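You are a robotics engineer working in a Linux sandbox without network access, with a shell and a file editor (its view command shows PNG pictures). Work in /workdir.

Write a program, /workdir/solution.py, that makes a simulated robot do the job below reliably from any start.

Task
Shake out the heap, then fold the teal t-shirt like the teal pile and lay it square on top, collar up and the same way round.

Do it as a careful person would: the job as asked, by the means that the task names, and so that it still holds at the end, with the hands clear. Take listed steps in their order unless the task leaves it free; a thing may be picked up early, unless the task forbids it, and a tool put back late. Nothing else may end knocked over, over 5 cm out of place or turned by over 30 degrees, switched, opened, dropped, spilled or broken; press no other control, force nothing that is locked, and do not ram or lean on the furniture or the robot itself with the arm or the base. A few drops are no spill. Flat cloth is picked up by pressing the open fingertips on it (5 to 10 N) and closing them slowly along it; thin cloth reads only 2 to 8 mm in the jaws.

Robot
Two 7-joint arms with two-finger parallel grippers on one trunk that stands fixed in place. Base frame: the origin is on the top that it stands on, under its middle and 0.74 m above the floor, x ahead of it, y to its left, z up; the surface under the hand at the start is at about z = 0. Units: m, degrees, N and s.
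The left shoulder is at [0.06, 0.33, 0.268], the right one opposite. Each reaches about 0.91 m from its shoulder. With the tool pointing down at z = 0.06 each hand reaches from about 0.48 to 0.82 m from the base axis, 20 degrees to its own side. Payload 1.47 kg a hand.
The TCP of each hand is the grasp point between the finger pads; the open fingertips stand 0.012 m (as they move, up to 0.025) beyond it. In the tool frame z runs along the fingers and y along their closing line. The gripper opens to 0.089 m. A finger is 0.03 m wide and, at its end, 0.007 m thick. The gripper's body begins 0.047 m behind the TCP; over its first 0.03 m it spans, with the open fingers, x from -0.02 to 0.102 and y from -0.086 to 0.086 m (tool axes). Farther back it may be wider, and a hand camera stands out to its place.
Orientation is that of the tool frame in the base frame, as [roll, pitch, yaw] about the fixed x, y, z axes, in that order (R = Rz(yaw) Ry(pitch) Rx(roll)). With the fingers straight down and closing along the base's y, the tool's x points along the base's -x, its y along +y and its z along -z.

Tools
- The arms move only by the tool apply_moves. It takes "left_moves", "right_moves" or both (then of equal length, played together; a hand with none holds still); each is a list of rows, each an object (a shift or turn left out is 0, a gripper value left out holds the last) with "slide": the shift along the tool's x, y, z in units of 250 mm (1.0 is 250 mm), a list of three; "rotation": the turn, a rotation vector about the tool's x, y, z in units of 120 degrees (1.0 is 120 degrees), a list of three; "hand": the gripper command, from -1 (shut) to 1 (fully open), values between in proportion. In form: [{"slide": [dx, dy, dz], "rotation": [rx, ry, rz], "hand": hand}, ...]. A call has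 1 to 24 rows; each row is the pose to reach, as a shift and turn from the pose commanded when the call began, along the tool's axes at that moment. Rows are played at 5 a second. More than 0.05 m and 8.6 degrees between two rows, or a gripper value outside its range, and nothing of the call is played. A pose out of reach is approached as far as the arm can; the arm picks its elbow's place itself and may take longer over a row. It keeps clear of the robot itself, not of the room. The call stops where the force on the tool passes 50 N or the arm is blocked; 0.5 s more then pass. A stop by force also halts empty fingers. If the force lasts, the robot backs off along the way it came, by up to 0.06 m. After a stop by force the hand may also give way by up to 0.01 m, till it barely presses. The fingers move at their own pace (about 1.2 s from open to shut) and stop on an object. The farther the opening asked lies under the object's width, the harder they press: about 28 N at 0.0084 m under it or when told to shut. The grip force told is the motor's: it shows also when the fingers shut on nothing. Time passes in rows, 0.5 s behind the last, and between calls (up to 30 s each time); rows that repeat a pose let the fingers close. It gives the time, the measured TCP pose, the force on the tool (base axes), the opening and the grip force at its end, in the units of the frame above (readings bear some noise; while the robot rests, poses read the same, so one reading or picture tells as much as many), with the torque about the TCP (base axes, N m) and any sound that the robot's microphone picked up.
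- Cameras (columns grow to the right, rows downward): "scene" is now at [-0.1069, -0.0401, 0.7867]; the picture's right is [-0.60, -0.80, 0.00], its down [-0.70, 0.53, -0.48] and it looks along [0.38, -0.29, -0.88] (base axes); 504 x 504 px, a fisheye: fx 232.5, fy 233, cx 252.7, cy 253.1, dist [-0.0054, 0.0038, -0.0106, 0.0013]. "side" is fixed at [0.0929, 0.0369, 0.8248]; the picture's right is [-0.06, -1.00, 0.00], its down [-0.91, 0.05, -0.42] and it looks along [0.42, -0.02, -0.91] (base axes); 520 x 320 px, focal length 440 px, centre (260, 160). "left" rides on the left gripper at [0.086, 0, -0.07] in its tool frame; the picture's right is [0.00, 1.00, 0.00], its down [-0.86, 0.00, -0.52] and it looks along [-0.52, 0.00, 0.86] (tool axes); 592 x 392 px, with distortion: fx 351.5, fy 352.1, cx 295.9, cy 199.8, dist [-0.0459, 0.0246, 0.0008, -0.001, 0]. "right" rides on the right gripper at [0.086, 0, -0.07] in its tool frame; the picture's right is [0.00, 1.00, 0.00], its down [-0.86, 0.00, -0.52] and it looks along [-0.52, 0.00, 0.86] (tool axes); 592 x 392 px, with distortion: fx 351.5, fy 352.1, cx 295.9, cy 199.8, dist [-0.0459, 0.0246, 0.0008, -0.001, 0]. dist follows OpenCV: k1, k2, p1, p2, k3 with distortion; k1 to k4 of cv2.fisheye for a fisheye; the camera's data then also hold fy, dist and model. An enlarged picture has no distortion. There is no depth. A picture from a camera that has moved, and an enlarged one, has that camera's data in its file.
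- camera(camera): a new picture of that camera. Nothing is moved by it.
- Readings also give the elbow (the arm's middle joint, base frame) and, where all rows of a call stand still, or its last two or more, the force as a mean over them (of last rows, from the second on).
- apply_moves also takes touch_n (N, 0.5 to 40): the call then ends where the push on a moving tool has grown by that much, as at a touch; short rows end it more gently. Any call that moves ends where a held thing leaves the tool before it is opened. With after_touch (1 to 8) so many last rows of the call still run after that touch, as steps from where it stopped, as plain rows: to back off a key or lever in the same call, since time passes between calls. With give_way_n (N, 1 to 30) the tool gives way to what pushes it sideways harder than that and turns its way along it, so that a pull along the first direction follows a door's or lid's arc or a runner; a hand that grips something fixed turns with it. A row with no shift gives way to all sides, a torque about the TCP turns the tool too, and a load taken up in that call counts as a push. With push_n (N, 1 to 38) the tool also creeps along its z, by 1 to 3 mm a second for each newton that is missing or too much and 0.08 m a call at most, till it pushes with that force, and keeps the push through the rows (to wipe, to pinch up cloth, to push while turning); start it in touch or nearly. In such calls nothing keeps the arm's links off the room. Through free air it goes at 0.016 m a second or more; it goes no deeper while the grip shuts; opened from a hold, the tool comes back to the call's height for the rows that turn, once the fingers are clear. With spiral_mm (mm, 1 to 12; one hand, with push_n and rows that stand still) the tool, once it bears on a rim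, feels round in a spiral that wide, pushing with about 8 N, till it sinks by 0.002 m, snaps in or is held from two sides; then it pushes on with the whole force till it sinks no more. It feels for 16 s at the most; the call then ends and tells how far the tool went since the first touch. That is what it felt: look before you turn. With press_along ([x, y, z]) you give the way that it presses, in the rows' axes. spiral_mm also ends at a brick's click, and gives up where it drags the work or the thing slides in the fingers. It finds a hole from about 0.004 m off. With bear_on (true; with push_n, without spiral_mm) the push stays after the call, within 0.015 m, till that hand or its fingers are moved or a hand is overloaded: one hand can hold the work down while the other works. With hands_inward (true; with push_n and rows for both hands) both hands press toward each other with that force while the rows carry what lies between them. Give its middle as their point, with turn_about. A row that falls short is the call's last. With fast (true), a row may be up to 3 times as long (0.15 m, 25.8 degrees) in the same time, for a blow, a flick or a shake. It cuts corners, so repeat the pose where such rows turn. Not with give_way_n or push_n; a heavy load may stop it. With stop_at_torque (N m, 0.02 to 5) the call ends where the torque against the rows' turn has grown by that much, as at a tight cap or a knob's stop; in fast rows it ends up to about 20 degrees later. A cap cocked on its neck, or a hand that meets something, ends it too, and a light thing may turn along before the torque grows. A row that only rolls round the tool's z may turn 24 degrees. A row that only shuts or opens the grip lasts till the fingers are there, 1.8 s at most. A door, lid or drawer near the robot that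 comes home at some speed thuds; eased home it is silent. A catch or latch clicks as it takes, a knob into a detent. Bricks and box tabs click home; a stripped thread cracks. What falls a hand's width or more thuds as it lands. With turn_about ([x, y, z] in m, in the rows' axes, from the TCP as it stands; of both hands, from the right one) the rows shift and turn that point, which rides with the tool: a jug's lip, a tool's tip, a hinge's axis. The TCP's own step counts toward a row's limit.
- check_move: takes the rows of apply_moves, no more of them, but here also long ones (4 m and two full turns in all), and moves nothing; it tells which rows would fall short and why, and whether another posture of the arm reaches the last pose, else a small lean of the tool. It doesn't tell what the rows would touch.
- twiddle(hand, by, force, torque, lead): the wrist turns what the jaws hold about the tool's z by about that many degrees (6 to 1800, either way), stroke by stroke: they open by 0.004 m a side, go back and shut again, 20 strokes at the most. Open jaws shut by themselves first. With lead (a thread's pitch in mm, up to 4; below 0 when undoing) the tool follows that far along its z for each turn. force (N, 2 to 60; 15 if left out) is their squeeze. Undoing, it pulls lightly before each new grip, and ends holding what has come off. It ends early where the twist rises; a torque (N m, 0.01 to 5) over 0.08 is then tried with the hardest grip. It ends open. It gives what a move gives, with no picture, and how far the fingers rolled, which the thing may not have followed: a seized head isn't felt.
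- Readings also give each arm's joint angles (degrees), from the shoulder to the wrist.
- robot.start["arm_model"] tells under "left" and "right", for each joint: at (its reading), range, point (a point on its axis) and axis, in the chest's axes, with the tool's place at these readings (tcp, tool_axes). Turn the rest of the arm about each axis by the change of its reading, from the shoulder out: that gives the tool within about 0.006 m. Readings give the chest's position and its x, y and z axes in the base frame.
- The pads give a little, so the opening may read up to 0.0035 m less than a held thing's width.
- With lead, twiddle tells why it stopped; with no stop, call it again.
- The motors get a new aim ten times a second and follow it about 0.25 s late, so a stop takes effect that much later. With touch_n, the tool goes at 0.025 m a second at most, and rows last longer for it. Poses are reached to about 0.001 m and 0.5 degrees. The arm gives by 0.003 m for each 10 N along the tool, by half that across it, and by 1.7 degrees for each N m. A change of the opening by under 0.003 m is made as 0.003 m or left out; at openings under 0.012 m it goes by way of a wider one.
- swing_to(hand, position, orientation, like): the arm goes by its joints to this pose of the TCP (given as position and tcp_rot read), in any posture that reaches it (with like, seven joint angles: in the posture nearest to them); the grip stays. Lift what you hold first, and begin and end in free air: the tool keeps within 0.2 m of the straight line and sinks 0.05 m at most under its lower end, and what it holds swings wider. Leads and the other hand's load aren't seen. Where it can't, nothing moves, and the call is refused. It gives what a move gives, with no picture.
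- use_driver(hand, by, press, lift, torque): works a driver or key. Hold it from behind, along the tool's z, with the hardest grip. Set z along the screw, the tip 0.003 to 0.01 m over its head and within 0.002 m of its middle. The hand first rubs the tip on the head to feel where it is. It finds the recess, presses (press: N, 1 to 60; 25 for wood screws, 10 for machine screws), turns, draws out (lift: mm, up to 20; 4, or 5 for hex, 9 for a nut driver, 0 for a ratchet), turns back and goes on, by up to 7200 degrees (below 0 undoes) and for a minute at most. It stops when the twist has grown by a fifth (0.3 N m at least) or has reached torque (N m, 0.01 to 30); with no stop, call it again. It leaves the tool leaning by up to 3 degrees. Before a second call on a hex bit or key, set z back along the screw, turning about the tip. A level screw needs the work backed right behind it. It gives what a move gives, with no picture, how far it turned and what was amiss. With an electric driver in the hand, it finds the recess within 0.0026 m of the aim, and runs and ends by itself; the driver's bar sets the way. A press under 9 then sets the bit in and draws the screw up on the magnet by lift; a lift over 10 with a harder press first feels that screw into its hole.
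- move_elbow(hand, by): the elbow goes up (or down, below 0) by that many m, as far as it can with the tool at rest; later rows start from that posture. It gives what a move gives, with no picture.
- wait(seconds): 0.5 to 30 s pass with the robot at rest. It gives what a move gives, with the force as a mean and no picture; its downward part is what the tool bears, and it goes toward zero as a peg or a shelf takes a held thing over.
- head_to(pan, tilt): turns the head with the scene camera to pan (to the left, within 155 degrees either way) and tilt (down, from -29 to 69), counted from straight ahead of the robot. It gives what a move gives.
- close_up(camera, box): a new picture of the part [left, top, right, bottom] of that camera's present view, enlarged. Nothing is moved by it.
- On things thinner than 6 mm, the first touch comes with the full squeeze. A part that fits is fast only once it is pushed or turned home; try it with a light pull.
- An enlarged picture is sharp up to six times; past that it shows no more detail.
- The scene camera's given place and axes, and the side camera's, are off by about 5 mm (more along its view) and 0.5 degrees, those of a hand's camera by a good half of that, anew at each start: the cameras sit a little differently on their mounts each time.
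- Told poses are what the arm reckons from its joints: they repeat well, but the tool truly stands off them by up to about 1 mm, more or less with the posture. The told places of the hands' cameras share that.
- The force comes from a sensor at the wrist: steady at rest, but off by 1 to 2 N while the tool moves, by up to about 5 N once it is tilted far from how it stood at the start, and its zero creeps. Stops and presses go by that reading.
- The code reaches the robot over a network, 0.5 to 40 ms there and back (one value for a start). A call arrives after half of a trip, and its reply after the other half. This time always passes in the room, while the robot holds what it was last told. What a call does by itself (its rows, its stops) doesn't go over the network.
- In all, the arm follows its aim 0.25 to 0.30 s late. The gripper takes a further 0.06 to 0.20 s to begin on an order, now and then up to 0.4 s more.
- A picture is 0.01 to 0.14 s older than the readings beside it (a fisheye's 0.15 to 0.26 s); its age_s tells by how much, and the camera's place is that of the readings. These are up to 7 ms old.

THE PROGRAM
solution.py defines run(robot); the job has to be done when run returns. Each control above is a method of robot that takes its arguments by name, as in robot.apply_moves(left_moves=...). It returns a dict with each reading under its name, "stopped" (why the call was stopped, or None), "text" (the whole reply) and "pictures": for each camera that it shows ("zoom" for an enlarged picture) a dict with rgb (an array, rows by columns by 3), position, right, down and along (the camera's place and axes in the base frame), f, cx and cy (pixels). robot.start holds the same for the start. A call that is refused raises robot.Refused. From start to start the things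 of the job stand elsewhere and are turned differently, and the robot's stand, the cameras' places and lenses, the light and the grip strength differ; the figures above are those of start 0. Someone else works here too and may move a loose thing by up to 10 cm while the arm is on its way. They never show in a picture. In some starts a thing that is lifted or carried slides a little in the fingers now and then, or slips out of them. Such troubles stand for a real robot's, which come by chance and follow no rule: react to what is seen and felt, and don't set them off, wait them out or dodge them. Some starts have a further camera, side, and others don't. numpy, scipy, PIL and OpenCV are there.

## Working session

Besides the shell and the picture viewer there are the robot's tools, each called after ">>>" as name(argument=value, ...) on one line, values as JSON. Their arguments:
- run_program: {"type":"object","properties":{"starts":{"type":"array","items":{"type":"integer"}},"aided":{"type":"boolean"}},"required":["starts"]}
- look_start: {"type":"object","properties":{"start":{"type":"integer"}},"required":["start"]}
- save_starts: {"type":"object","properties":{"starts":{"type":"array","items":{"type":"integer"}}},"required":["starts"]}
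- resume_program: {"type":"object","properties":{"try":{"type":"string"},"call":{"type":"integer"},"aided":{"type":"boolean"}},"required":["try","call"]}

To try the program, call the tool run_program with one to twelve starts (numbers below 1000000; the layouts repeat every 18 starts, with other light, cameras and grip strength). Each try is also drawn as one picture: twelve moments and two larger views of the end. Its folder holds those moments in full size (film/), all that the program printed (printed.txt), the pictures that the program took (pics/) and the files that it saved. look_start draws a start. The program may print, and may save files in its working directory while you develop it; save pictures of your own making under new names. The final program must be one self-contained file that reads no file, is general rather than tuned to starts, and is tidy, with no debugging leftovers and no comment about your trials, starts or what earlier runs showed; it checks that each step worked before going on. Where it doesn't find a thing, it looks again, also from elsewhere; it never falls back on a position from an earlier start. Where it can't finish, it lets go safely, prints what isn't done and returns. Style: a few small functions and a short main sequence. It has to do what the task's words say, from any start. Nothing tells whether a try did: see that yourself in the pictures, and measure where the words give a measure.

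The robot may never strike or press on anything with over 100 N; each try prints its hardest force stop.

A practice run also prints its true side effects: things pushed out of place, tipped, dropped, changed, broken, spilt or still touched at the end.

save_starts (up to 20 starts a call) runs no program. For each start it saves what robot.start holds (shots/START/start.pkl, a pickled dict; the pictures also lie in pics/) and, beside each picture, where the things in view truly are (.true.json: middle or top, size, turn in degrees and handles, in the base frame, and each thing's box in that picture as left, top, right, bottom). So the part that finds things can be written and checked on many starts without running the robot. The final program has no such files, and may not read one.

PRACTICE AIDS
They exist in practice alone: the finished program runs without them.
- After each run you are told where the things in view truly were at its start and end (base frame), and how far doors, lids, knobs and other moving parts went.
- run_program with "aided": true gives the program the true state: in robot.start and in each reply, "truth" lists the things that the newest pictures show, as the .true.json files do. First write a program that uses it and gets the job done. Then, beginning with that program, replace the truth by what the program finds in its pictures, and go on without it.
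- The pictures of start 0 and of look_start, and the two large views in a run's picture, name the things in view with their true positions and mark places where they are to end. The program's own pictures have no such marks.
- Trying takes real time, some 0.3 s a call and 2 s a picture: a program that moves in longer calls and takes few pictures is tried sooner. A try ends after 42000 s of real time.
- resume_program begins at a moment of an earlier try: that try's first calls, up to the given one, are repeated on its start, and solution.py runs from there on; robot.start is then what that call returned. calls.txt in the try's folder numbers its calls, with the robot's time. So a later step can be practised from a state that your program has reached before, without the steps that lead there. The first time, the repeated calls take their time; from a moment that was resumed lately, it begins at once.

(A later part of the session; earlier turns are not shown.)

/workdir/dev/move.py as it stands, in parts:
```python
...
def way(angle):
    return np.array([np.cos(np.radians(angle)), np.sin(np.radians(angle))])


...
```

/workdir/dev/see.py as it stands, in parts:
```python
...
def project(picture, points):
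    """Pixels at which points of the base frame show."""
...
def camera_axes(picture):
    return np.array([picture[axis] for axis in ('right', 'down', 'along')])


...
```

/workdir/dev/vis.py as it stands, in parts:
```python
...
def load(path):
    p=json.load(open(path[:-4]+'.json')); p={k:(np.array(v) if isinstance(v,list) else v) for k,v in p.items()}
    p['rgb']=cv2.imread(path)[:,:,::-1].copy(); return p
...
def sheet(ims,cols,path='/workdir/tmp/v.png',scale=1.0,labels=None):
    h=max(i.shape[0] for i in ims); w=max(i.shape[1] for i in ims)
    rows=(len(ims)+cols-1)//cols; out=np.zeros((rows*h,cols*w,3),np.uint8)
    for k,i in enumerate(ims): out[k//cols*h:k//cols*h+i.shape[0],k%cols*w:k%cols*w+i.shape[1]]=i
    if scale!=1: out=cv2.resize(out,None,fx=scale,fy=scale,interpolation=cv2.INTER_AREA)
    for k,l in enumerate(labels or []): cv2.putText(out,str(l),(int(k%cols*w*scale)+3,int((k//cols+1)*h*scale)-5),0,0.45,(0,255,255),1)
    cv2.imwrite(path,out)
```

```bash
cd /workdir && cat dev/steps.py
```

```text
class Eyes:
    """Takes pictures, with the cameras' places corrected."""

    def __init__(self, arms):
        self.arms, self.robot = arms, arms.robot
        self.head_error = np.zeros(3)
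        self.error = {}
        for h in HANDS:
            pictures = [self.robot.start['pictures'][h], self.robot.camera(camera=h)['pictures'][h]]
            self.error[h] = camera_error(arms.reply, h, pictures)

    def head(self):
        lens = self.robot.start['pictures']['scene']
        box = [round(lens[centre] + side * 0.465 * lens['f']) for side in (-1, 1) for centre in ('cx', 'cy')]
        picture = self.robot.close_up(camera='scene', box=box)['pictures']['zoom']
        return dict(picture, position=picture['position'] + self.head_error)

    def hand(self, hand):
        picture = self.robot.camera(camera=hand)['pictures'][hand]
        return dict(picture, position=picture['position'] + self.error[hand] @ camera_axes(picture))

    def from_above(self, xy, height, lean):
        """A picture by the left hand's camera from that place; the more the fingers lean, the steeper it looks down."""
        p = at(xy, height) - Rot.from_euler('y', -lean, degrees=True).apply([0.086, 0, 0.07])
        self.arms.move(FAST, left=[to(p, 180, (lean, 0), 0.089), to(), to()])
        return self.hand('left')


def nearest(picture, z, xy):
    garments = [g for g in View(picture, z).garments() if np.linalg.norm(g.middle - xy) < 0.2]
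    if not garments:
        raise Trouble('the teal cloth is not where it was seen')
    return min(garments, key=lambda g: np.linalg.norm(g.middle - xy))


class Pile:
    """The folded shirts, measured from above and then followed in the head's pictures."""

    def __init__(self, eyes, xy):
        self.eyes = eyes
        head = eyes.head()
        pictures = [eyes.from_above(xy + (0.11, aside), 0.44, 8) for aside in (0.14, 0)]
        motifs = [nearest(p, 0, xy).motif for p in pictures]
        if any(m is None for m in motifs):
            raise Trouble('the print on the pile does not show')
        rays = [(m - p['position'][:2]) / p['position'][2] for m, p in zip(motifs, pictures)]
        self.height = (motifs[0] - motifs[1]) @ (rays[0] - rays[1]) / np.sum((rays[0] - rays[1]) ** 2)
        top = nearest(pictures[1], self.height, xy)
        middle, sides, angle = top.box()
        quarter = max(range(4), key=lambda k: way(angle + 90 * k) @ (middle - top.motif))
        self.middle, self.motif, self.motif_area = np.array(middle), top.motif, top.motif_area
        self.heading = heading(way(angle + 90 * quarter))
        self.length, self.width = sides[quarter % 2], sides[1 - quarter % 2]
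        error = top.motif - nearest(head, self.height, xy).motif
        if np.linalg.norm(error) > 0.035:
            raise Trouble('the pile has been moved')
        eyes.head_error[:2] += error
        self.seen = nearest(dict(head, position=head['position'] + at(error, 0)), self.height, xy)

    def follow(self, head):
        """Take over where the head's picture has the pile, if it has been moved; tells whether it has."""
        shown = [g for g in View(head, self.height).garments() if abs(g.motif_area / self.seen.motif_area - 1) < 0.15]
        now = min(shown, key=lambda g: np.linalg.norm(g.motif - self.motif), default=None)
        if now is None or not 0.008 < np.linalg.norm(now.motif - self.motif) < 0.15:
            return False
        whole = abs(now.area / self.seen.area - 1) < 0.1
        turn = (now.box()[2] - self.seen.box()[2] + 45) % 90 - 45 if whole else 0
        arm = self.middle - self.motif
        self.middle = now.motif + np.linalg.norm(arm) * way(heading(arm) + turn)
        self.motif, self.heading, self.seen = now.motif, self.heading + turn, now if whole else self.seen
        return True

    def covers(self, picture):
        """The cells of the table that it takes up or hides in that picture."""
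        foot = np.array([self.middle + a * self.length / 2 * way(self.heading) + b * self.width / 2 * way(self.heading + 90)
                         for a in (1, -1) for b in (1, -1)])
        camera = picture['position']
        top = camera[:2] + (foot - camera[:2]) * camera[2] / (camera[2] - self.height)
        cells = np.round((np.r_[foot, top] - GRID[0, 0]) / CELL).astype(np.int32)[:, ::-1]
        return grown(cv2.fillConvexPoly(np.zeros(GRID.shape[:2], np.uint8), cv2.convexHull(cells.copy()), 1) > 0, 0.014)


def free_table(view, heap):
    """How far the bare table round the heap goes: to the left and right (y) and ahead (x)."""
    shade = np.log(cv2.GaussianBlur(view.rgb, (0, 0), 1) + 8)
    edges = (np.hypot(cv2.Sobel(shade, -1, 1, 0), cv2.Sobel(shade, -1, 0, 1)).max(2) > 0.45) & ~grown(heap.mask, 0.03)
    x, y = GRID[:, 0, 0], GRID[0, :, 1]
    beside = y[edges[(x > 0.3) & (x < 0.6)].sum(0) > 5]
    left, right = min(beside[beside > heap.middle[1]], default=y[-1]), max(beside[beside < heap.middle[1]], default=y[0])
    ahead = x[(edges[:, (y > right) & (y < left)].mean(1) > 0.5) & (x > 0.55)]
    return left, right, min(ahead, default=x[-1])


# ---------------------------------------------------------------- the job

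class Job:
    """Finds the pile and a place to work, and keeps an eye on the shirt."""

    def __init__(self, arms):
        self.arms = arms
        arms.move(FAST, left=[to(PARK['left'], 180), to()], right=[to(PARK['right']), to()])
        self.eyes = Eyes(arms)
        for pan in (-3, -25, 20, -3):
            arms.reply = arms.robot.head_to(pan=pan, tilt=58)
            garments = View(self.eyes.head()).garments()[:2]
            if len(garments) == 2:
                break
        else:
            raise Trouble('the heap and the pile are not both to be seen')
        pile, heap = sorted(garments, key=lambda g: np.prod(g.box()[1]) / g.area)
        self.pile = Pile(self.eyes, pile.middle)
        left, right, ahead = np.array(free_table(heap.view, heap)) + self.eyes.head_error[[1, 1, 0]]
        self.neck = np.array([np.clip(ahead - 0.1, 0.58, 0.645), np.clip(right + 0.378, -0.1, 0.05)])
        self.left = np.clip(left, self.neck[1] + 0.12, self.neck[1] + 0.16)

    def look(self):
        """The shirt as it lies on the table, and its body if it lies open."""
        self.arms.park()
        head = self.eyes.head()
        self.pile.follow(head)
        garments = View(head).garments(self.pile.covers(head))
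        if not garments:
            raise Trouble('the shirt is not to be seen')
        return garments[0], find_body(garments[0], self.pile)


def pinch(job, shirt, spots, yaws, opening, radius=0.13, slack=0):
    """Pinch the shirt at two spots, after checking from close by that it still lies there."""
    arms = job.arms
    for h in HANDS:
        arms.swing(h, READY[h], yaws[h])
    arms.move(FAST, **{h: [to(at(spots[h], 0.17), yaws[h], (0, 0), opening), to()] for h in HANDS})
    for h in HANDS:
        picture = job.eyes.hand(h)
        view = View(picture, share=0.57)
        view.seen &= ~job.pile.covers(picture)
        shift, agreement = offset(view, shirt.view, spots[h], radius)
        if agreement < 0.55 or np.linalg.norm(shift) > 0.028:
            raise Trouble('the shirt has been moved')
        spots[h] = spots[h] + shift * (np.linalg.norm(shift) > slack)
    arms.move(FAST, **{h: [to(at(spots[h], TIP + 0.045))] * 2 for h in HANDS})
    empty = HANDS
    for width in (opening, opening + 0.01, opening + 0.02):
        arms.move(**{h: [to(grip=width), to(at(spots[h], TIP + 0.015))] for h in empty})
        arms.play({h: [(arms.pose[h], w) for w in [width] * 4 + [0]] for h in empty}, push_n=7.5)
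        for h in empty:
            arms.pose[h][2] = arms.position(h)[2]
        empty = [h for h in HANDS if not arms.holds(h)]
        if not empty:
            return spots
        arms.move(**{h: to(at(spots[h], TIP + 0.02)) for h in empty})
    raise Trouble('the cloth did not come between the fingers')


def shake_out(job, shirt, body):
    """Shake the shirt by its outermost ends and lay it face up, with the hem where the hands can take it."""
    arms, y = job.arms, job.neck[1] - 0.115
    if body is None:
        arms.swing('left', READY['left'], 180)
        shirt = nearest(job.eyes.from_above(shirt.middle - (0.02, 0), 0.48, 22), FLAT, shirt.middle)
    ends = sorted(shirt.ends(body and body.across), key=lambda end: -end @ way(70))
    wrists = {'left': 66, 'right': 140}
    spots = dict(zip(HANDS, ends))
    spots = pinch(job, shirt, spots, {h: yaw_at(h, spots[h], wrists[h]) for h in HANDS}, 0.035, 0.05, 0.012)
    half = 0.84 * job.pile.length
    arms.move(**{h: to(at(spots[h], 0.12)) for h in HANDS})
    arms.carry(half, [((0.46, y), 0.40, 90)], wrists=wrists)
    arms.shake()
    shown = motif_of(View(job.eyes.head(), 0.31).yellow & around((0.5, y), 0.15))[1]
    if shown > 0.8 * job.pile.motif_area:
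        arms.carry(half, [((0.33, y), 0.31, 90), ((0.60, y), 0.07, 90)], wrists=wrists)
    else:
        hem = job.left - 0.07
        arms.carry(half, [((0.46, hem - 0.08), 0.38, 140), ((0.46, hem), 0.33, 180), ((0.46, hem - 0.25), 0.08, 160)], wrists=wrists)
    arms.release(0.035)


def lay_flat(job, shirt, body):
    """Shake the shirt by its hem corners and draw it out on the table, neck first."""
    arms, length = job.arms, 2.12 * job.pile.length
    hem = unit(body.corner(1) - body.corner(-1))
    spots = {h: body.corner(SIDE[h]) + 0.015 * body.along - SIDE[h] * 0.018 * hem for h in HANDS}
    start = (heading(hem) + 90) % 360 - 90
    turn = LIE + 90 - start

    def below_neck(distance, aside=0):
        return job.neck - distance * way(LIE) + aside * way(LIE + 90)

    yaws = {h: arms.best_yaw(h, start - 90, [(spots[h], 0)] + [(below_neck(d, SIDE[h] * 0.14), turn) for d in (0, length)]) for h in HANDS}
    spots = pinch(job, shirt, spots, yaws, 0.03)
    half = np.linalg.norm(spots['left'] - spots['right']) / 2 - 0.002
    arms.carry(half, [((spots['left'] + spots['right']) / 2 + 0.1 * body.along, 0.25, start + 0.3 * turn),
                      (below_neck(0.22), 0.45, start + 0.7 * turn), (below_neck(0.22), 0.53, LIE + 90)])
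    arms.shake()
    arms.carry(half, [(below_neck(-0.02), length + 0.025, LIE + 90, 25 * way(LIE))], 0.16, 1.1)
    arms.carry(half, [(below_neck(-0.01), length - 0.005, LIE + 90), (below_neck(length - 0.065), 0.075, LIE + 90, (0, 0)),
                      (below_neck(length - 0.02), TIP + 0.012, LIE + 90)])
    arms.release()


def tuck(job, shirt, body, side, pull):
    """Lift one side by its fold line till it hangs, and lay it down again outward, so that it ends up underneath."""
    arms, middle, out = job.arms, shirt.motif @ body.across, side * body.across
    spots = {'left': body.point(body.u.max() - 0.042, middle) + job.pile.width / 2 * out,
             'right': body.point(np.polyval(body.hem, middle + side * 0.08) + 0.022, middle) + (job.pile.width / 2 - 0.009) * out}
    yaws = {h: arms.best_yaw(h, heading(out), [(spots[h] + v * out, 0) for v in (-0.12, 0, pull)]) for h in HANDS}
    spots = pinch(job, shirt, spots, yaws, 0.035)
    lifts = {'left': 0.142, 'right': 0.11}
    up = {h: [(-0.35 * z, 0.55 * z), (-0.85 * z, z)] for h, z in lifts.items()}
    down = {h: [(-0.7 * z, 0.75 * z), (-0.03, 0.025), (pull, 0.012)] for h, z in lifts.items()}
    for path in (up, down):
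        arms.move(0.15, **{h: [to(at(spots[h] + v * out, TIP + z)) for v, z in path[h]] for h in HANDS})
        arms.check_hold()
    arms.release()


def stack(job, shirt, body):
    """Lift the strip by its middle and lay it on the pile, folded in two, from the collar's edge to the fold's."""
    arms, pile = job.arms, job.pile
    fold = body.u.max() - pile.length - 0.009
    middle = body.point(fold, (np.polyval(body.sides[1], fold) + np.polyval(body.sides[-1], fold)) / 2)
    half, across = 0.062, heading(body.across)
    spots = {h: middle + SIDE[h] * half * body.across for h in HANDS}
    yaws = {h: arms.best_yaw(h, across - 90, [(spots[h], 0), (pile.middle, pile.heading + 90 - across)], SIDE[h] * body.across) for h in HANDS}
    spots = pinch(job, shirt, spots, yaws, 0.04)
    arms.carry(half, [((spots['left'] + spots['right']) / 2, TIP + pile.height + pile.length + 0.045, across)], 0.15, 0.8)

    def over_pile(along, z):
        return pile.middle + along * way(pile.heading), TIP + pile.height + z, pile.heading + 90

    edge = pile.length / 2
    for _ in range(3):
        arms.carry(half, [over_pile(edge + 0.025, pile.length + 0.02)], 0.2, 0.8)
        if not pile.follow(job.eyes.head()):
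            break
    arms.carry(half, [over_pile(edge + 0.02, pile.length - 0.005), over_pile(0.053 - edge, 0.05), over_pile(0.009 - edge, 0.022)], 0.15)
    arms.release(0.04)
    arms.move(FAST, **{h: to(at(arms.pose[h][:2] + 0.06 * way(pile.heading), 0.22)) for h in HANDS})


def stack_faults(job):
    """What a look from above finds amiss with the shirt on the pile."""
    pile = job.pile
    job.arms.move(FAST, right=to(PARK['right'], tilt=(0, 0)))
    job.arms.swing('left', READY['left'], 180)
    top = nearest(job.eyes.from_above(pile.middle + (0.11, 0), 0.46, 8), pile.height + 0.015, pile.middle)
    job.arms.park()
    beyond = abs((top.outline - pile.middle) @ np.array([way(pile.heading), way(pile.heading + 90)]).T).max(0)
    beyond = (beyond - (pile.length / 2, pile.width / 2)).max()
    faults = []
    if beyond > 0.02:
        faults.append('it sticks out by %.1f cm' % (100 * beyond))
    if top.motif is None or np.linalg.norm(top.motif - pile.motif) > 0.025:
        faults.append('its print is not over that of the pile')
    return faults


def sticks_out(job, shirt, body, side):
    return (side * (body.v - shirt.motif @ body.across)).max() > job.pile.width / 2 + 0.025


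def next_step(job):
    """Do what the shirt needs next; tells whether it then lies on the pile."""
    shirt, body = job.look()
    if body is None or shirt.motif_area < 0.5 * job.pile.motif_area:
        shake_out(job, shirt, body)
    elif body.width > 1.55 * job.pile.width and (body.length < 1.8 * job.pile.length or abs(heading(body.along) - LIE) > 20):
        lay_flat(job, shirt, body)
    elif sticks_out(job, shirt, body, 1):
        tuck(job, shirt, body, 1, 0.065 if sticks_out(job, shirt, body, -1) else -0.008)
    elif sticks_out(job, shirt, body, -1):
        tuck(job, shirt, body, -1, -0.008)
    else:
        stack(job, shirt, body)
        return True
    return False


def let_go(arms):
    """Put down whatever the hands hold and lift them clear."""
    holding = [h for h in HANDS if arms.holds(h)]
    if holding:
        arms.move(**{h: to(at(arms.pose[h], min(arms.pose[h][2], 0.1))) for h in holding})
    arms.release(0.035)


def run(robot):
    arms = Arms(robot)
    job = Job(arms)
    for _ in range(9):
        try:
            if next_step(job):
                print('On the pile', stack_faults(job))
                return
        except (Trouble, robot.Refused) as trouble:
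            print('Trying again:', trouble)
            let_go(arms)
    print('Not done')
```

```bash
cd /workdir && cat dev/wrap.py dev/sheet.py dev/t1.py; ls runs; ls runs/014* 
```

```text
# ================================================================ development logging
import pickle, time, traceback
T0 = time.time()
_print = print
def print(*a):
    with open('log.txt', 'a') as f:
        _print(*a, file=f)
def R3(x):
    return np.round(np.array(x, float), 3).tolist()
class Proxy:
    def __init__(self, robot):
        self.r, self.start, self.Refused, self.n, self.truth, self.tag = robot, robot.start, robot.Refused, 0, robot.start.get('truth'), 'start'
    def __getattr__(self, name):
        def call(**kw):
            self.n += 1
            r = getattr(self.r, name)(**kw)
            if name in ('camera', 'close_up'):
                p = next(iter(r['pictures'].values()))
                self.truth = r.get('truth')
                pickle.dump((p, self.truth, {k: v for k, v in STATE['arms'].reply.items() if k not in ('pictures', 'arm_model')}), open('s%03d_%s_%s.pkl' % (self.n, self.tag, kw['camera']), 'wb'))
            elif 'left_position' in r:
                print(' #%d %s%s t=%.1f real=%.0f' % (self.n, name[:5], ''.join(' ' + k for k in kw if k in ('push_n', 'fast')), r['time'], time.time() - T0),
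                      *['| %s w=%.4f F=%s %s' % (R3(r[h + '_position']), r[h + '_gripper_width'], np.round(r[h + '_force']).astype(int).tolist(), np.round(r[h + '_joint angles']).astype(int).tolist()) for h in HANDS], r['stopped'] or '')
                for line in r['text'].splitlines():
                    if 'reach' in line or 'sound' in line or 'heard' in line:
                        print('    !!', line[:300])
            return r
        return call
STATE = {}
LIMIT = 175
def logged(name, after=None):
    f = globals()[name]
    def g(*a, **k):
        if after is None:
            print('==', name, *[x for x in a if isinstance(x, (int, float))]); STATE['robot'].tag = name
        out = f(*a, **k)
        if after: after(out, *a)
        return out
    globals()[name] = g
for n in ('shake_out', 'lay_flat', 'tuck', 'stack', 'stack_faults', 'let_go'):
    logged(n)
logged('offset', lambda o, *a: print('   offset', R3(o[0]), 'agreement %.2f' % o[1], 'spot', R3(a[2])))
logged('camera_error', lambda o, *a: print('   camera error', R3(o * 1000)))
logged('free_table', lambda o, *a: print('   free', R3(o)))
def thing(name):
    c = [t for t in (STATE['robot'].truth or []) if t['name'] == name]
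    return max(c, key=lambda t: t['centre'][2]) if c else None
_look = Job.look
def look(job):
    STATE['robot'].tag = 'look'
    if 'job' not in STATE:
        STATE['job'] = job; p = job.pile
        print('PILE', R3(p.middle), R3([p.heading, p.length, p.width, p.height, p.motif_area * 100]), 'head error', R3(job.eyes.head_error), 'neck', R3(job.neck), 'left', R3(job.left), thing('folded teal t-shirt'))
    s, b = _look(job)
    if job.arms.reply['time'] > LIMIT:
        raise RuntimeError('time limit')
    text = 'LOOK area %.3f motif %s %.4f' % (s.area, s.motif is not None and R3(s.motif), s.motif_area)
    if b is not None:
        m = (s.middle if s.motif is None else s.motif) @ b.across
        text += ' fault %.4f w %.3f head %.1f len %.3f corners %s hem %s most %s' % (b.fault, b.width, heading(b.along), np.ptp(b.u), R3([b.corner(1), b.corner(-1)]), R3([b.corner(k) @ b.across - m for k in (1, -1)]), R3([b.v.max() - m, b.v.min() - m]))
    print(text)
    t = thing('teal t-shirt')
    if t: print('    truth', {k: t[k] for k in ('own_corners', 'neck', 'top_z', 'lies_open')})
    return s, b
Job.look = look
_init = Arms.__init__
def init(self, robot):
    _init(self, robot); STATE['arms'] = self
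Arms.__init__ = init
_run = run
def run(robot):
    STATE['robot'] = Proxy(robot)
    try:
        _run(STATE['robot'])
    except Exception:
        print(traceback.format_exc()); _print(traceback.format_exc()[-600:])
    r = STATE['robot']; r.tag = 'end'
    if 'job' in STATE:
        p = STATE['job'].pile
        pic = r.camera(camera='scene')['pictures']['scene']
        u, v = project(dict(pic, dist=None), at(p.middle, 0.04))
        d = np.hypot(u - pic['cx'], v - pic['cy']); k = np.arctan(d / pic['f']) * pic['f'] / d
        u, v = pic['cx'] + k * (u - pic['cx']), pic['cy'] + k * (v - pic['cy'])
        r.close_up(camera='scene', box=[int(u - 50), int(v - 50), int(u + 50), int(v + 50)])
        S, T = thing('teal t-shirt'), thing('folded teal t-shirt')
        if S:
            loc = lambda q: R3([(q[:2] - p.middle) @ way(p.heading), (q[:2] - p.middle) @ way(p.heading + 90), q[2]])
            print('END neck', loc(S['neck']), 'corners', [loc(q) for q in S['corners']], 'own', [loc(q) for q in S['own_corners']], S['top_z'])
    _print(''.join(l for l in open('log.txt') if l.startswith(('Trying', 'Not', 'On the', 'END')))[-700:])
"""sheet.py 'glob,glob' cols [x0 x1 y0 y1 res z]: rectified views of logged pictures; raw pictures with 'raw'"""
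import sys; sys.path.insert(0,'/workdir/dev')
from vis import *
fs=[]
for g in sys.argv[1].split(','): fs+=sorted(glob.glob('/workdir/runs/'+g+'.pkl'))
cols=int(sys.argv[2]); raw=sys.argv[3:4]==['raw']
a=[float(v) for v in sys.argv[3+raw:]] or [0.12,0.76,-0.5,0.2,0.002]
ims=[];labels=[]
for f in fs:
    p,t,r=pickle.load(open(f,'rb'))
    s=[x for x in (t or []) if x['name']=='teal t-shirt']
    im=cv2.resize(p['rgb'][:,:,::-1],None,fx=a[0],fy=a[0]) if raw else top(p,*a[:5],z=a[5] if len(a)>5 else 0.004,marks=(s[0]['own_corners']+[s[0]['neck']]) if s else ())
    ims.append(np.clip(im.astype(np.float32)*min(2.5,190/np.percentile(im,90)),0,255).astype(np.uint8)); labels.append(f.split('start',1)[-1][:-4])
sheet(ims,cols,labels=labels)
import sys,glob,pickle,time; sys.path.insert(0,'/workdir/dev')
exec("".join(open("/workdir/dev/%s.py"%n).read() for n in ("head","move","see","steps")))
import vis
def show(view,marks=(),lines=(),crop=(0.12,0.78,-0.52,0.4)):
    im=view.rgb[:,:,::-1].copy(); im=np.clip(im*min(2.5,190/np.percentile(im[view.seen],90)),0,255).astype(np.uint8)
    px=lambda q:tuple(int(round(t)) for t in ((np.array(q)-GRID[0,0])/CELL)[::-1])
    for g in view.garments():
        for q in g.outline: im[px(q)[::-1]]=(0,0,255)
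    for a,b in lines: cv2.line(im,px(a),px(b),(255,255,0),1)
    for m in marks:
        if m is not None: cv2.circle(im,px(m),2,(255,0,255),-1)
    (j0,i0),(j1,i1)=px((crop[0],crop[2])),px((crop[1],crop[3]))
    return im[i0:i1,j0:j1][::-1,::-1].copy()
002_start3
003_start0
004_start0
005_start1
005_start101
005_start13
005_start15
005_start202
005_start25
005_start28
005_start3
005_start303
005_start47
005_start6
005_start8
006_start0
006_start1
006_start11
006_start15
006_start3
006_start9
007_start0
007_start1
007_start11
007_start3
007_start9
008_start0
008_start1
008_start11
008_start12
008_start3
008_start9
009_start0
009_start1
009_start11
009_start12
009_start16
009_start3
010_start0
010_start1
010_start17
010_start6
010_start7
010_start8
011_start0
011_start11
011_start7
011_start8
012_start0
012_start1
012_start11
012_start12
012_start16
012_start3
013_start0
013_start1
013_start10
013_start11
013_start2
013_start3
013_start4
013_start5
013_start6
013_start7
013_start8
013_start9
014_start0
014_start1
014_start12
014_start3
014_start6
014_start8
runs/014_start0:
calls.txt
film
film.png
log.txt
pics
printed.txt
s003_start_left.pkl
s004_start_right.pkl
s006_start_scene.pkl
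s007_start_scene.pkl
s009_start_left.pkl
s011_start_left.pkl
s013_look_scene.pkl
s016_shake_out_left.pkl
s020_shake_out_left.pkl
s021_shake_out_right.pkl
s028_shake_out_scene.pkl
s032_look_scene.pkl
s036_shake_out_left.pkl
s038_end_scene.pkl
s039_end_scene.pkl
solution.py

runs/014_start1:
calls.txt
film
film.png
log.txt
pics
printed.txt
s003_start_left.pkl
s004_start_right.pkl
s006_start_scene.pkl
s007_start_scene.pkl
s009_start_left.pkl
s011_start_left.pkl
s013_look_scene.pkl
s016_shake_out_left.pkl
s020_shake_out_left.pkl
s021_shake_out_right.pkl
s028_shake_out_scene.pkl
s032_look_scene.pkl
s036_lay_flat_left.pkl
s037_lay_flat_right.pkl
s048_look_scene.pkl
s052_tuck_left.pkl
s053_tuck_right.pkl
s061_look_scene.pkl
s065_tuck_left.pkl
s066_tuck_right.pkl
s074_look_scene.pkl
s078_stack_left.pkl
s079_stack_right.pkl
s085_stack_scene.pkl
s092_stack_faults_left.pkl
s094_end_scene.pkl
s095_end_scene.pkl
solution.py

runs/014_start12:
calls.txt
film
film.png
log.txt
pics
printed.txt
s003_start_left.pkl
s004_start_right.pkl
s006_start_scene.pkl
s007_start_scene.pkl
s009_start_left.pkl
s011_start_left.pkl
s013_look_scene.pkl
s016_shake_out_left.pkl
s020_shake_out_left.pkl
s021_shake_out_right.pkl
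s028_shake_out_scene.pkl
s032_look_scene.pkl
s036_lay_flat_left.pkl
s037_lay_flat_right.pkl
s047_look_scene.pkl
s051_tuck_left.pkl
s052_tuck_right.pkl
s060_look_scene.pkl
s064_tuck_left.pkl
s065_tuck_right.pkl
s073_look_scene.pkl
s077_stack_left.pkl
s078_stack_right.pkl
s084_stack_scene.pkl
s091_stack_faults_left.pkl
s093_end_scene.pkl
s094_end_scene.pkl
solution.py

runs/014_start3:
calls.txt
film
film.png
log.txt
pics
printed.txt
s003_start_left.pkl
s004_start_right.pkl
s006_start_scene.pkl
s007_start_scene.pkl
s009_start_left.pkl
s011_start_left.pkl
s013_look_scene.pkl
s016_shake_out_left.pkl
s020_shake_out_left.pkl
s021_shake_out_right.pkl
s028_shake_out_scene.pkl
s032_look_scene.pkl
s036_lay_flat_left.pkl
s037_lay_flat_right.pkl
s047_look_scene.pkl
s051_tuck_left.pkl
s052_tuck_right.pkl
s060_look_scene.pkl
s064_tuck_left.pkl
s065_tuck_right.pkl
s073_look_scene.pkl
s077_stack_left.pkl
s078_stack_right.pkl
s084_stack_scene.pkl
s091_stack_faults_left.pkl
s093_end_scene.pkl
s094_end_scene.pkl
solution.py

runs/014_start6:
calls.txt
film
film.png
log.txt
pics
printed.txt
s003_start_left.pkl
s004_start_right.pkl
s006_start_scene.pkl
s007_start_scene.pkl
s009_start_left.pkl
s011_start_left.pkl
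s013_look_scene.pkl
s016_shake_out_left.pkl
s020_shake_out_left.pkl
s021_shake_out_right.pkl
s028_shake_out_scene.pkl
s032_look_scene.pkl
s036_shake_out_left.pkl
s037_shake_out_right.pkl
s044_shake_out_scene.pkl
s048_look_scene.pkl
s052_lay_flat_left.pkl
s053_lay_flat_right.pkl
s063_look_scene.pkl
s067_tuck_left.pkl
s068_tuck_right.pkl
s076_look_scene.pkl
s080_tuck_left.pkl
s081_tuck_right.pkl
s089_look_scene.pkl
s093_stack_left.pkl
s094_stack_right.pkl
s100_stack_scene.pkl
s107_stack_faults_left.pkl
s109_end_scene.pkl
s110_end_scene.pkl
solution.py

runs/014_start8:
calls.txt
film
film.png
log.txt
pics
printed.txt
s003_start_left.pkl
s004_start_right.pkl
s006_start_scene.pkl
s007_start_scene.pkl
s009_start_left.pkl
s011_start_left.pkl
s013_look_scene.pkl
s016_shake_out_left.pkl
s020_shake_out_left.pkl
s021_shake_out_right.pkl
s028_shake_out_scene.pkl
s032_look_scene.pkl
s037_end_scene.pkl
s038_end_scene.pkl
solution.py
```

```bash
cd /workdir && cat dev/vis.py && python dev/sheet.py '014_start1/*stack_faults*,014_start6/*stack_faults*,014_start3/*stack_faults*,014_start12/*stack_faults*' 2 raw 1.2 && cp tmp/v.png tmp/v1.png && python dev/sheet.py '014_start1/s095*,014_start6/s110*,014_start3/s094*,014_start12/s094*' 2 raw 1.0
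```

```text
import numpy as np, cv2, json, pickle, glob
def load(path):
    p=json.load(open(path[:-4]+'.json')); p={k:(np.array(v) if isinstance(v,list) else v) for k,v in p.items()}
    p['rgb']=cv2.imread(path)[:,:,::-1].copy(); return p
def project(p,X):
    d=np.asarray(X,float)-p['position']
    x,y,z=d@p['right'],d@p['down'],d@p['along']
    x,y=x/z,y/z
    if p.get('model')=='fisheye':
        r=np.hypot(x,y)+1e-12; t=np.arctan(r); k=p['dist']; s=t*(1+k[0]*t**2+k[1]*t**4+k[2]*t**6+k[3]*t**8)/r; x,y=x*s,y*s
    elif p.get('model')=='radial':
        k1,k2,p1,p2,k3=p['dist']; r2=x*x+y*y; s=1+k1*r2+k2*r2**2+k3*r2**3
        x,y=x*s+2*p1*x*y+p2*(r2+2*x*x),y*s+p1*(r2+2*y*y)+2*p2*x*y
    return np.stack([p['f']*x+p['cx'],p.get('fy',p['f'])*y+p['cy']],-1)
def top(p,x0=0.05,x1=0.85,y0=-0.6,y1=0.4,res=0.002,z=0.0,grid=True,marks=()):
    xs=np.arange(x1,x0,-res); ys=np.arange(y1,y0,-res)
    X,Y=np.meshgrid(xs,ys,indexing='ij')
    uv=project(p,np.stack([X,Y,np.full_like(X,z)],-1)).astype(np.float32)
    im=cv2.remap(p['rgb'][:,:,::-1].copy(),uv[...,0],uv[...,1],cv2.INTER_CUBIC)
    px=lambda q:(int(round((y1-q[1])/res)),int(round((x1-q[0])/res)))
    if grid:
        for x in np.arange(np.ceil(x0*10)/10,x1,0.1):
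            cv2.putText(im,'%.1f'%x,(0,px((x,0))[1]+4),0,0.4,(0,0,255),1)
            for y in np.arange(np.ceil(y0*10)/10,y1,0.1): cv2.drawMarker(im,px((x,y)),(0,0,255),cv2.MARKER_CROSS,5)
        for y in np.arange(np.ceil(y0*10)/10,y1,0.1): cv2.putText(im,'%.1f'%y,(px((0,y))[0]-12,12),0,0.4,(0,0,255),1)
    for i,m in enumerate(marks):
        cv2.circle(im,px(m),3,(255,0,255),-1); cv2.putText(im,str(i),(px(m)[0]+4,px(m)[1]),0,0.45,(255,255,255),1)
    return im
def sheet(ims,cols,path='/workdir/tmp/v.png',scale=1.0,labels=None):
    h=max(i.shape[0] for i in ims); w=max(i.shape[1] for i in ims)
    rows=(len(ims)+cols-1)//cols; out=np.zeros((rows*h,cols*w,3),np.uint8)
    for k,i in enumerate(ims): out[k//cols*h:k//cols*h+i.shape[0],k%cols*w:k%cols*w+i.shape[1]]=i
    if scale!=1: out=cv2.resize(out,None,fx=scale,fy=scale,interpolation=cv2.INTER_AREA)
    for k,l in enumerate(labels or []): cv2.putText(out,str(l),(int(k%cols*w*scale)+3,int((k//cols+1)*h*scale)-5),0,0.45,(0,255,255),1)
    cv2.imwrite(path,out)
```

View /workdir/tmp/v1.png

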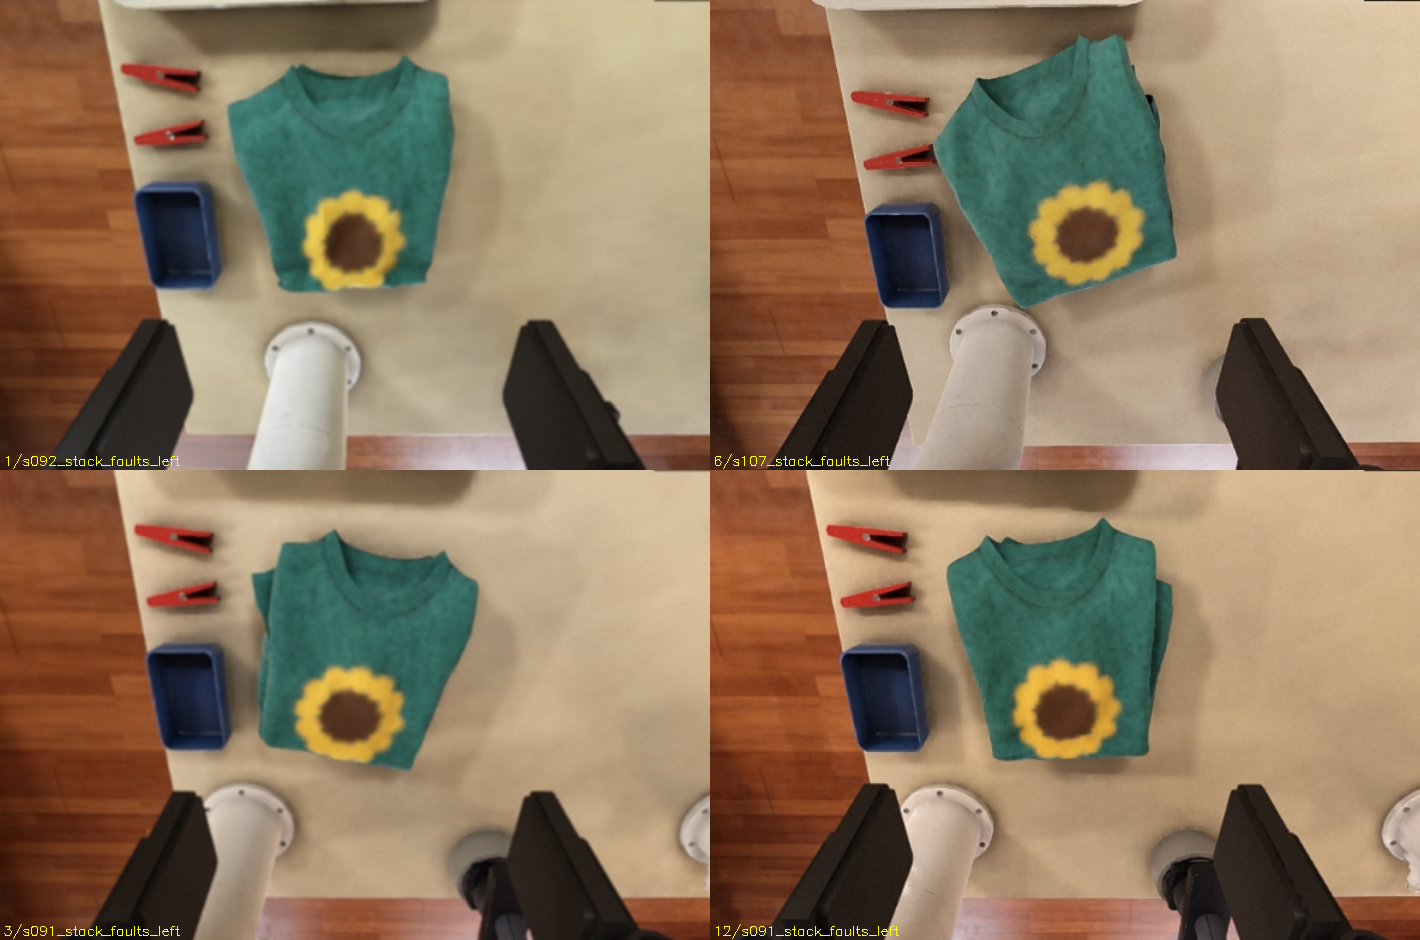

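View /workdir/tmp/v.png

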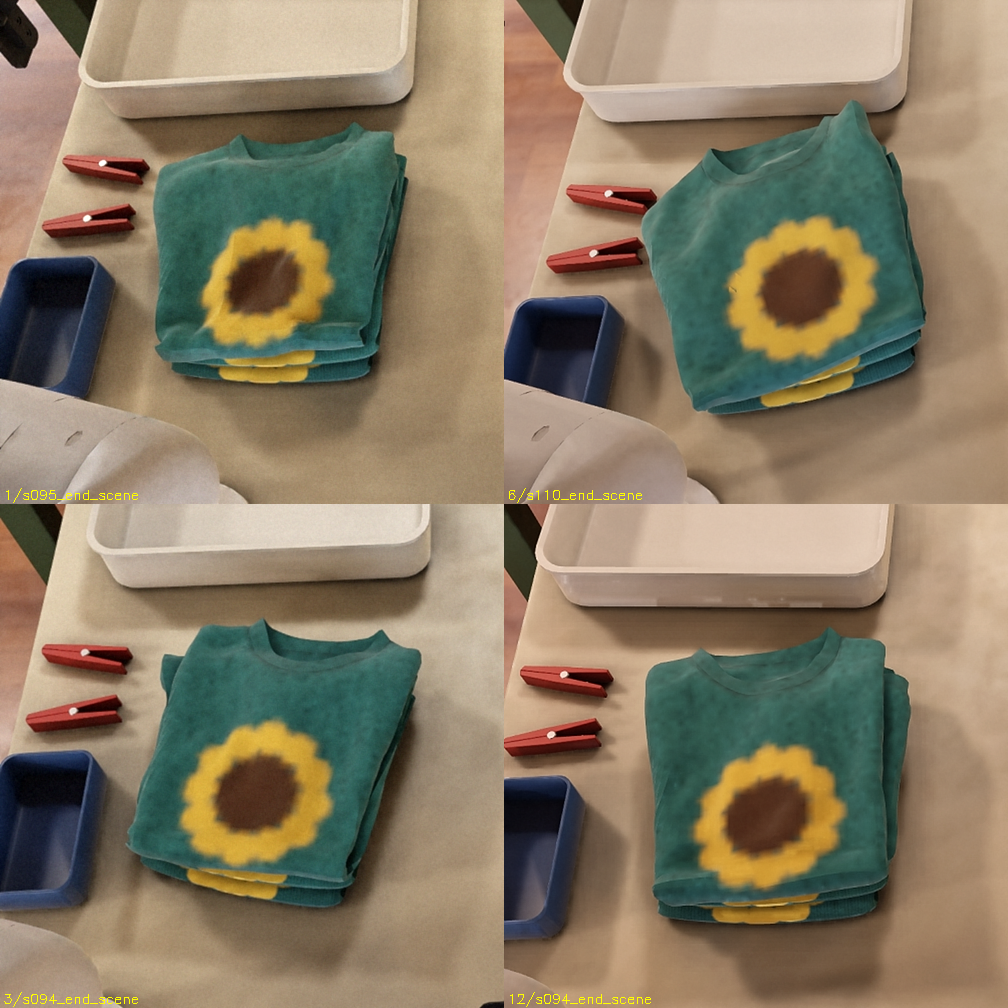

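```bash
cd /workdir && cat > dev/t9.py <<'EOF'
"""t9.py RUN starts...: pile before and after, in the pile's true frame"""
exec(open('/workdir/dev/t1.py').read())
import re
run=sys.argv[1]; ims=[];labels=[]
def rect(p,c,ang,z,res=0.001,h=0.16):
    a=np.arange(h,-h,-res); U,V=np.meshgrid(a,a,indexing='ij')
    P=c+U[...,None]*way(ang)+V[...,None]*way(ang+90)
    uv=project(p,np.dstack([P,np.full(U.shape,z)])).astype(np.float32)
    im=cv2.remap(p['rgb'][:,:,::-1].copy(),uv,None,cv2.INTER_CUBIC)
    px=lambda u,v:(int(round((h-v)/res)),int(round((h-u)/res)))
    cv2.rectangle(im,px(0.107,0.088),px(-0.107,-0.088),(255,255,0),1)
    cv2.rectangle(im,px(0.1145+0.015,0.0945+0.015),px(-0.1145-0.015,-0.0945-0.015),(0,0,255),1)
    return im
for s in sys.argv[2:]:
    d='/workdir/runs/%s_start%s/'%(run,s)
    log=open(d+'log.txt').read()
    errs=[np.array(eval(m))/1000 for m in re.findall(r'camera error (\[.*?\])',log)]
    m=re.search(r'PILE (\[.*?\]) (\[.*?\])',log); c=np.array(eval(m.group(1))); ang=eval(m.group(2))[0]
    for f,z in ((sorted(glob.glob(d+'*start_left.pkl'))[-1],0.04),(sorted(glob.glob(d+'*stack_faults_left.pkl'))[-1],0.06)):
        p,t,r=pickle.load(open(f,'rb')); p=dict(p,position=p['position']+errs[0]@camera_axes(p))
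        ims.append(rect(p,c,ang,z)); labels.append(s)
vis.sheet(ims,4,labels=labels)
EOF
python dev/t9.py 014 1 6 3 12; grep -h "PILE\|END\|On the\|LOOK\|truth" runs/014_start1/log.txt runs/014_start12/log.txt | cut -c1-900
```

```text
PILE [0.32, 0.275] [-0.0, 0.212, 0.174, 0.039, 0.89] head error [0.004, 0.001, 0.0] neck [0.645, 0.021] left 0.177 {'name': 'folded teal t-shirt', 'centre': [0.319, 0.274, 0.031], 'size': [0.189, 0.229, 0.021], 'yaw': -91.0, 'tilt': 0, 'foot_top_z': [0.021, 0.042]}
LOOK area 0.029 motif [0.457, 0.024] 0.0023
    truth {'own_corners': [[0.445, -0.046, 0.001], [0.436, 0.026, 0.001], [0.539, 0.082, 0.001], [0.364, -0.022, 0.001]], 'neck': [0.463, 0.117, 0.005], 'top_z': 0.111, 'lies_open': 0.21}
LOOK area 0.089 motif [0.53, -0.188] 0.0066 fault 0.0012 w 0.322 head -94.5 len 0.303 corners [[0.688, 0.038], [0.367, 0.065]] hem [0.139, -0.183] most [0.183, -0.251]
    truth {'own_corners': [[0.673, 0.038, 0.002], [0.36, 0.062, 0.011], [0.29, -0.12, 0.003], [0.665, -0.243, 0.008]], 'neck': [0.493, -0.09, 0.002], 'top_z': 0.039, 'lies_open': 0.63}
LOOK area 0.144 motif [0.49, -0.072] 0.0093 fault 0.0010 w 0.317 head 29.4 len 0.437 corners [[0.186, -0.066], [0.346, -0.339]] hem [0.155, -0.162] most [0.207, -0.253]
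    truth {'own_corners': [[0.184, -0.067, 0.011], [0.343, -0.339, 0.005], [0.672, -0.239, 0.012], [0.431, 0.113, 0.001]], 'neck': [0.629, 0.004, 0.002], 'top_z': 0.03, 'lies_open': 0.96}
LOOK area 0.110 motif [0.461, -0.005] 0.0090 fault 0.0010 w 0.232 head 30.0 len 0.436 corners [[0.191, -0.069], [0.306, -0.271]] hem [0.08, -0.153] most [0.088, -0.251]
    truth {'own_corners': [[0.212, -0.121, 0.002], [0.301, -0.27, 0.007], [0.63, -0.175, 0.013], [0.503, 0.023, 0.001]], 'neck': [0.587, 0.079, 0.002], 'top_z': 0.022, 'lies_open': 0.75}
LOOK area 0.070 motif [0.471, -0.009] 0.0093 fault 0.0011 w 0.164 head 30.5 len 0.433 corners [[0.193, -0.069], [0.274, -0.211]] hem [0.09, -0.073] most [0.091, -0.081]
    truth {'own_corners': [[0.215, -0.12, 0.002], [0.249, -0.17, 0.002], [0.545, -0.003, 0.002], [0.502, 0.019, 0.001]], 'neck': [0.591, 0.072, 0.002], 'top_z': 0.035, 'lies_open': 0.49}
On the pile ['it sticks out by 3.0 cm']
END neck [0.096, 0.004, 0.043] corners [[-0.107, -0.079, 0.049], [0.099, -0.086, 0.049], [0.073, 0.119, 0.046], [-0.11, 0.08, 0.057]] own [[0.063, 0.061, 0.057], [0.061, -0.065, 0.05], [0.039, 0.001, 0.053], [0.044, 0.022, 0.049]] 0.082
PILE [0.312, 0.17] [2.386, 0.213, 0.175, 0.039, 0.905] head error [0.024, 0.001, 0.0] neck [0.645, -0.081] left 0.077 {'name': 'folded teal t-shirt', 'centre': [0.31, 0.172, 0.031], 'size': [0.189, 0.229, 0.021], 'yaw': -89.0, 'tilt': 0, 'foot_top_z': [0.021, 0.042]}
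LOOK area 0.032 motif False 0.0000
    truth {'own_corners': [[0.455, 0.006, 0.001], [0.464, -0.066, 0.001], [0.361, -0.123, 0.001], [0.536, -0.018, 0.001]], 'neck': [0.437, -0.157, 0.005], 'top_z': 0.111, 'lies_open': 0.2}
LOOK area 0.096 motif [0.62, -0.195] 0.0065 fault 0.0015 w 0.320 head 10.0 len 0.326 corners [[0.342, -0.066], [0.39, -0.382]] hem [0.176, -0.145] most [0.19, -0.233]
    truth {'own_corners': [[0.333, -0.064, 0.002], [0.381, -0.383, 0.005], [0.62, -0.413, 0.011], [0.607, -0.015, 0.006]], 'neck': [0.532, -0.2, 0.001], 'top_z': 0.046, 'lies_open': 0.66}
LOOK area 0.142 motif [0.495, -0.178] 0.0092 fault 0.0007 w 0.318 head 29.5 len 0.438 corners [[0.193, -0.169], [0.351, -0.446]] hem [0.156, -0.163] most [0.214, -0.21]
    truth {'own_corners': [[0.18, -0.169, 0.005], [0.339, -0.444, 0.007], [0.615, -0.287, 0.001], [0.422, 0.029, 0.001]], 'neck': [0.631, -0.093, 0.002], 'top_z': 0.03, 'lies_open': 0.95}
LOOK area 0.106 motif [0.467, -0.109] 0.0088 fault 0.0008 w 0.234 head 30.3 len 0.434 corners [[0.202, -0.172], [0.319, -0.375]] hem [0.079, -0.155] most [0.082, -0.236]
    truth {'own_corners': [[0.209, -0.207, 0.002], [0.304, -0.371, 0.013], [0.614, -0.275, 0.004], [0.534, -0.098, 0.001]], 'neck': [0.592, -0.022, 0.002], 'top_z': 0.025, 'lies_open': 0.73}
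LOOK area 0.068 motif [0.475, -0.113] 0.0095 fault 0.0012 w 0.165 head 30.5 len 0.431 corners [[0.202, -0.172], [0.285, -0.314]] hem [0.087, -0.078] most [0.086, -0.083]
    truth {'own_corners': [[0.21, -0.206, 0.002], [0.253, -0.271, 0.002], [0.559, -0.128, 0.001], [0.533, -0.101, 0.001]], 'neck': [0.596, -0.025, 0.002], 'top_z': 0.031, 'lies_open': 0.48}
On the pile []
END neck [0.103, 0.013, 0.043] corners [[-0.107, -0.085, 0.056], [0.098, -0.086, 0.048], [0.09, 0.101, 0.059], [-0.109, 0.084, 0.058]] own [[0.077, 0.059, 0.059], [0.072, -0.066, 0.045], [0.046, -0.031, 0.047], [0.025, -0.007, 0.046]] 0.075
```

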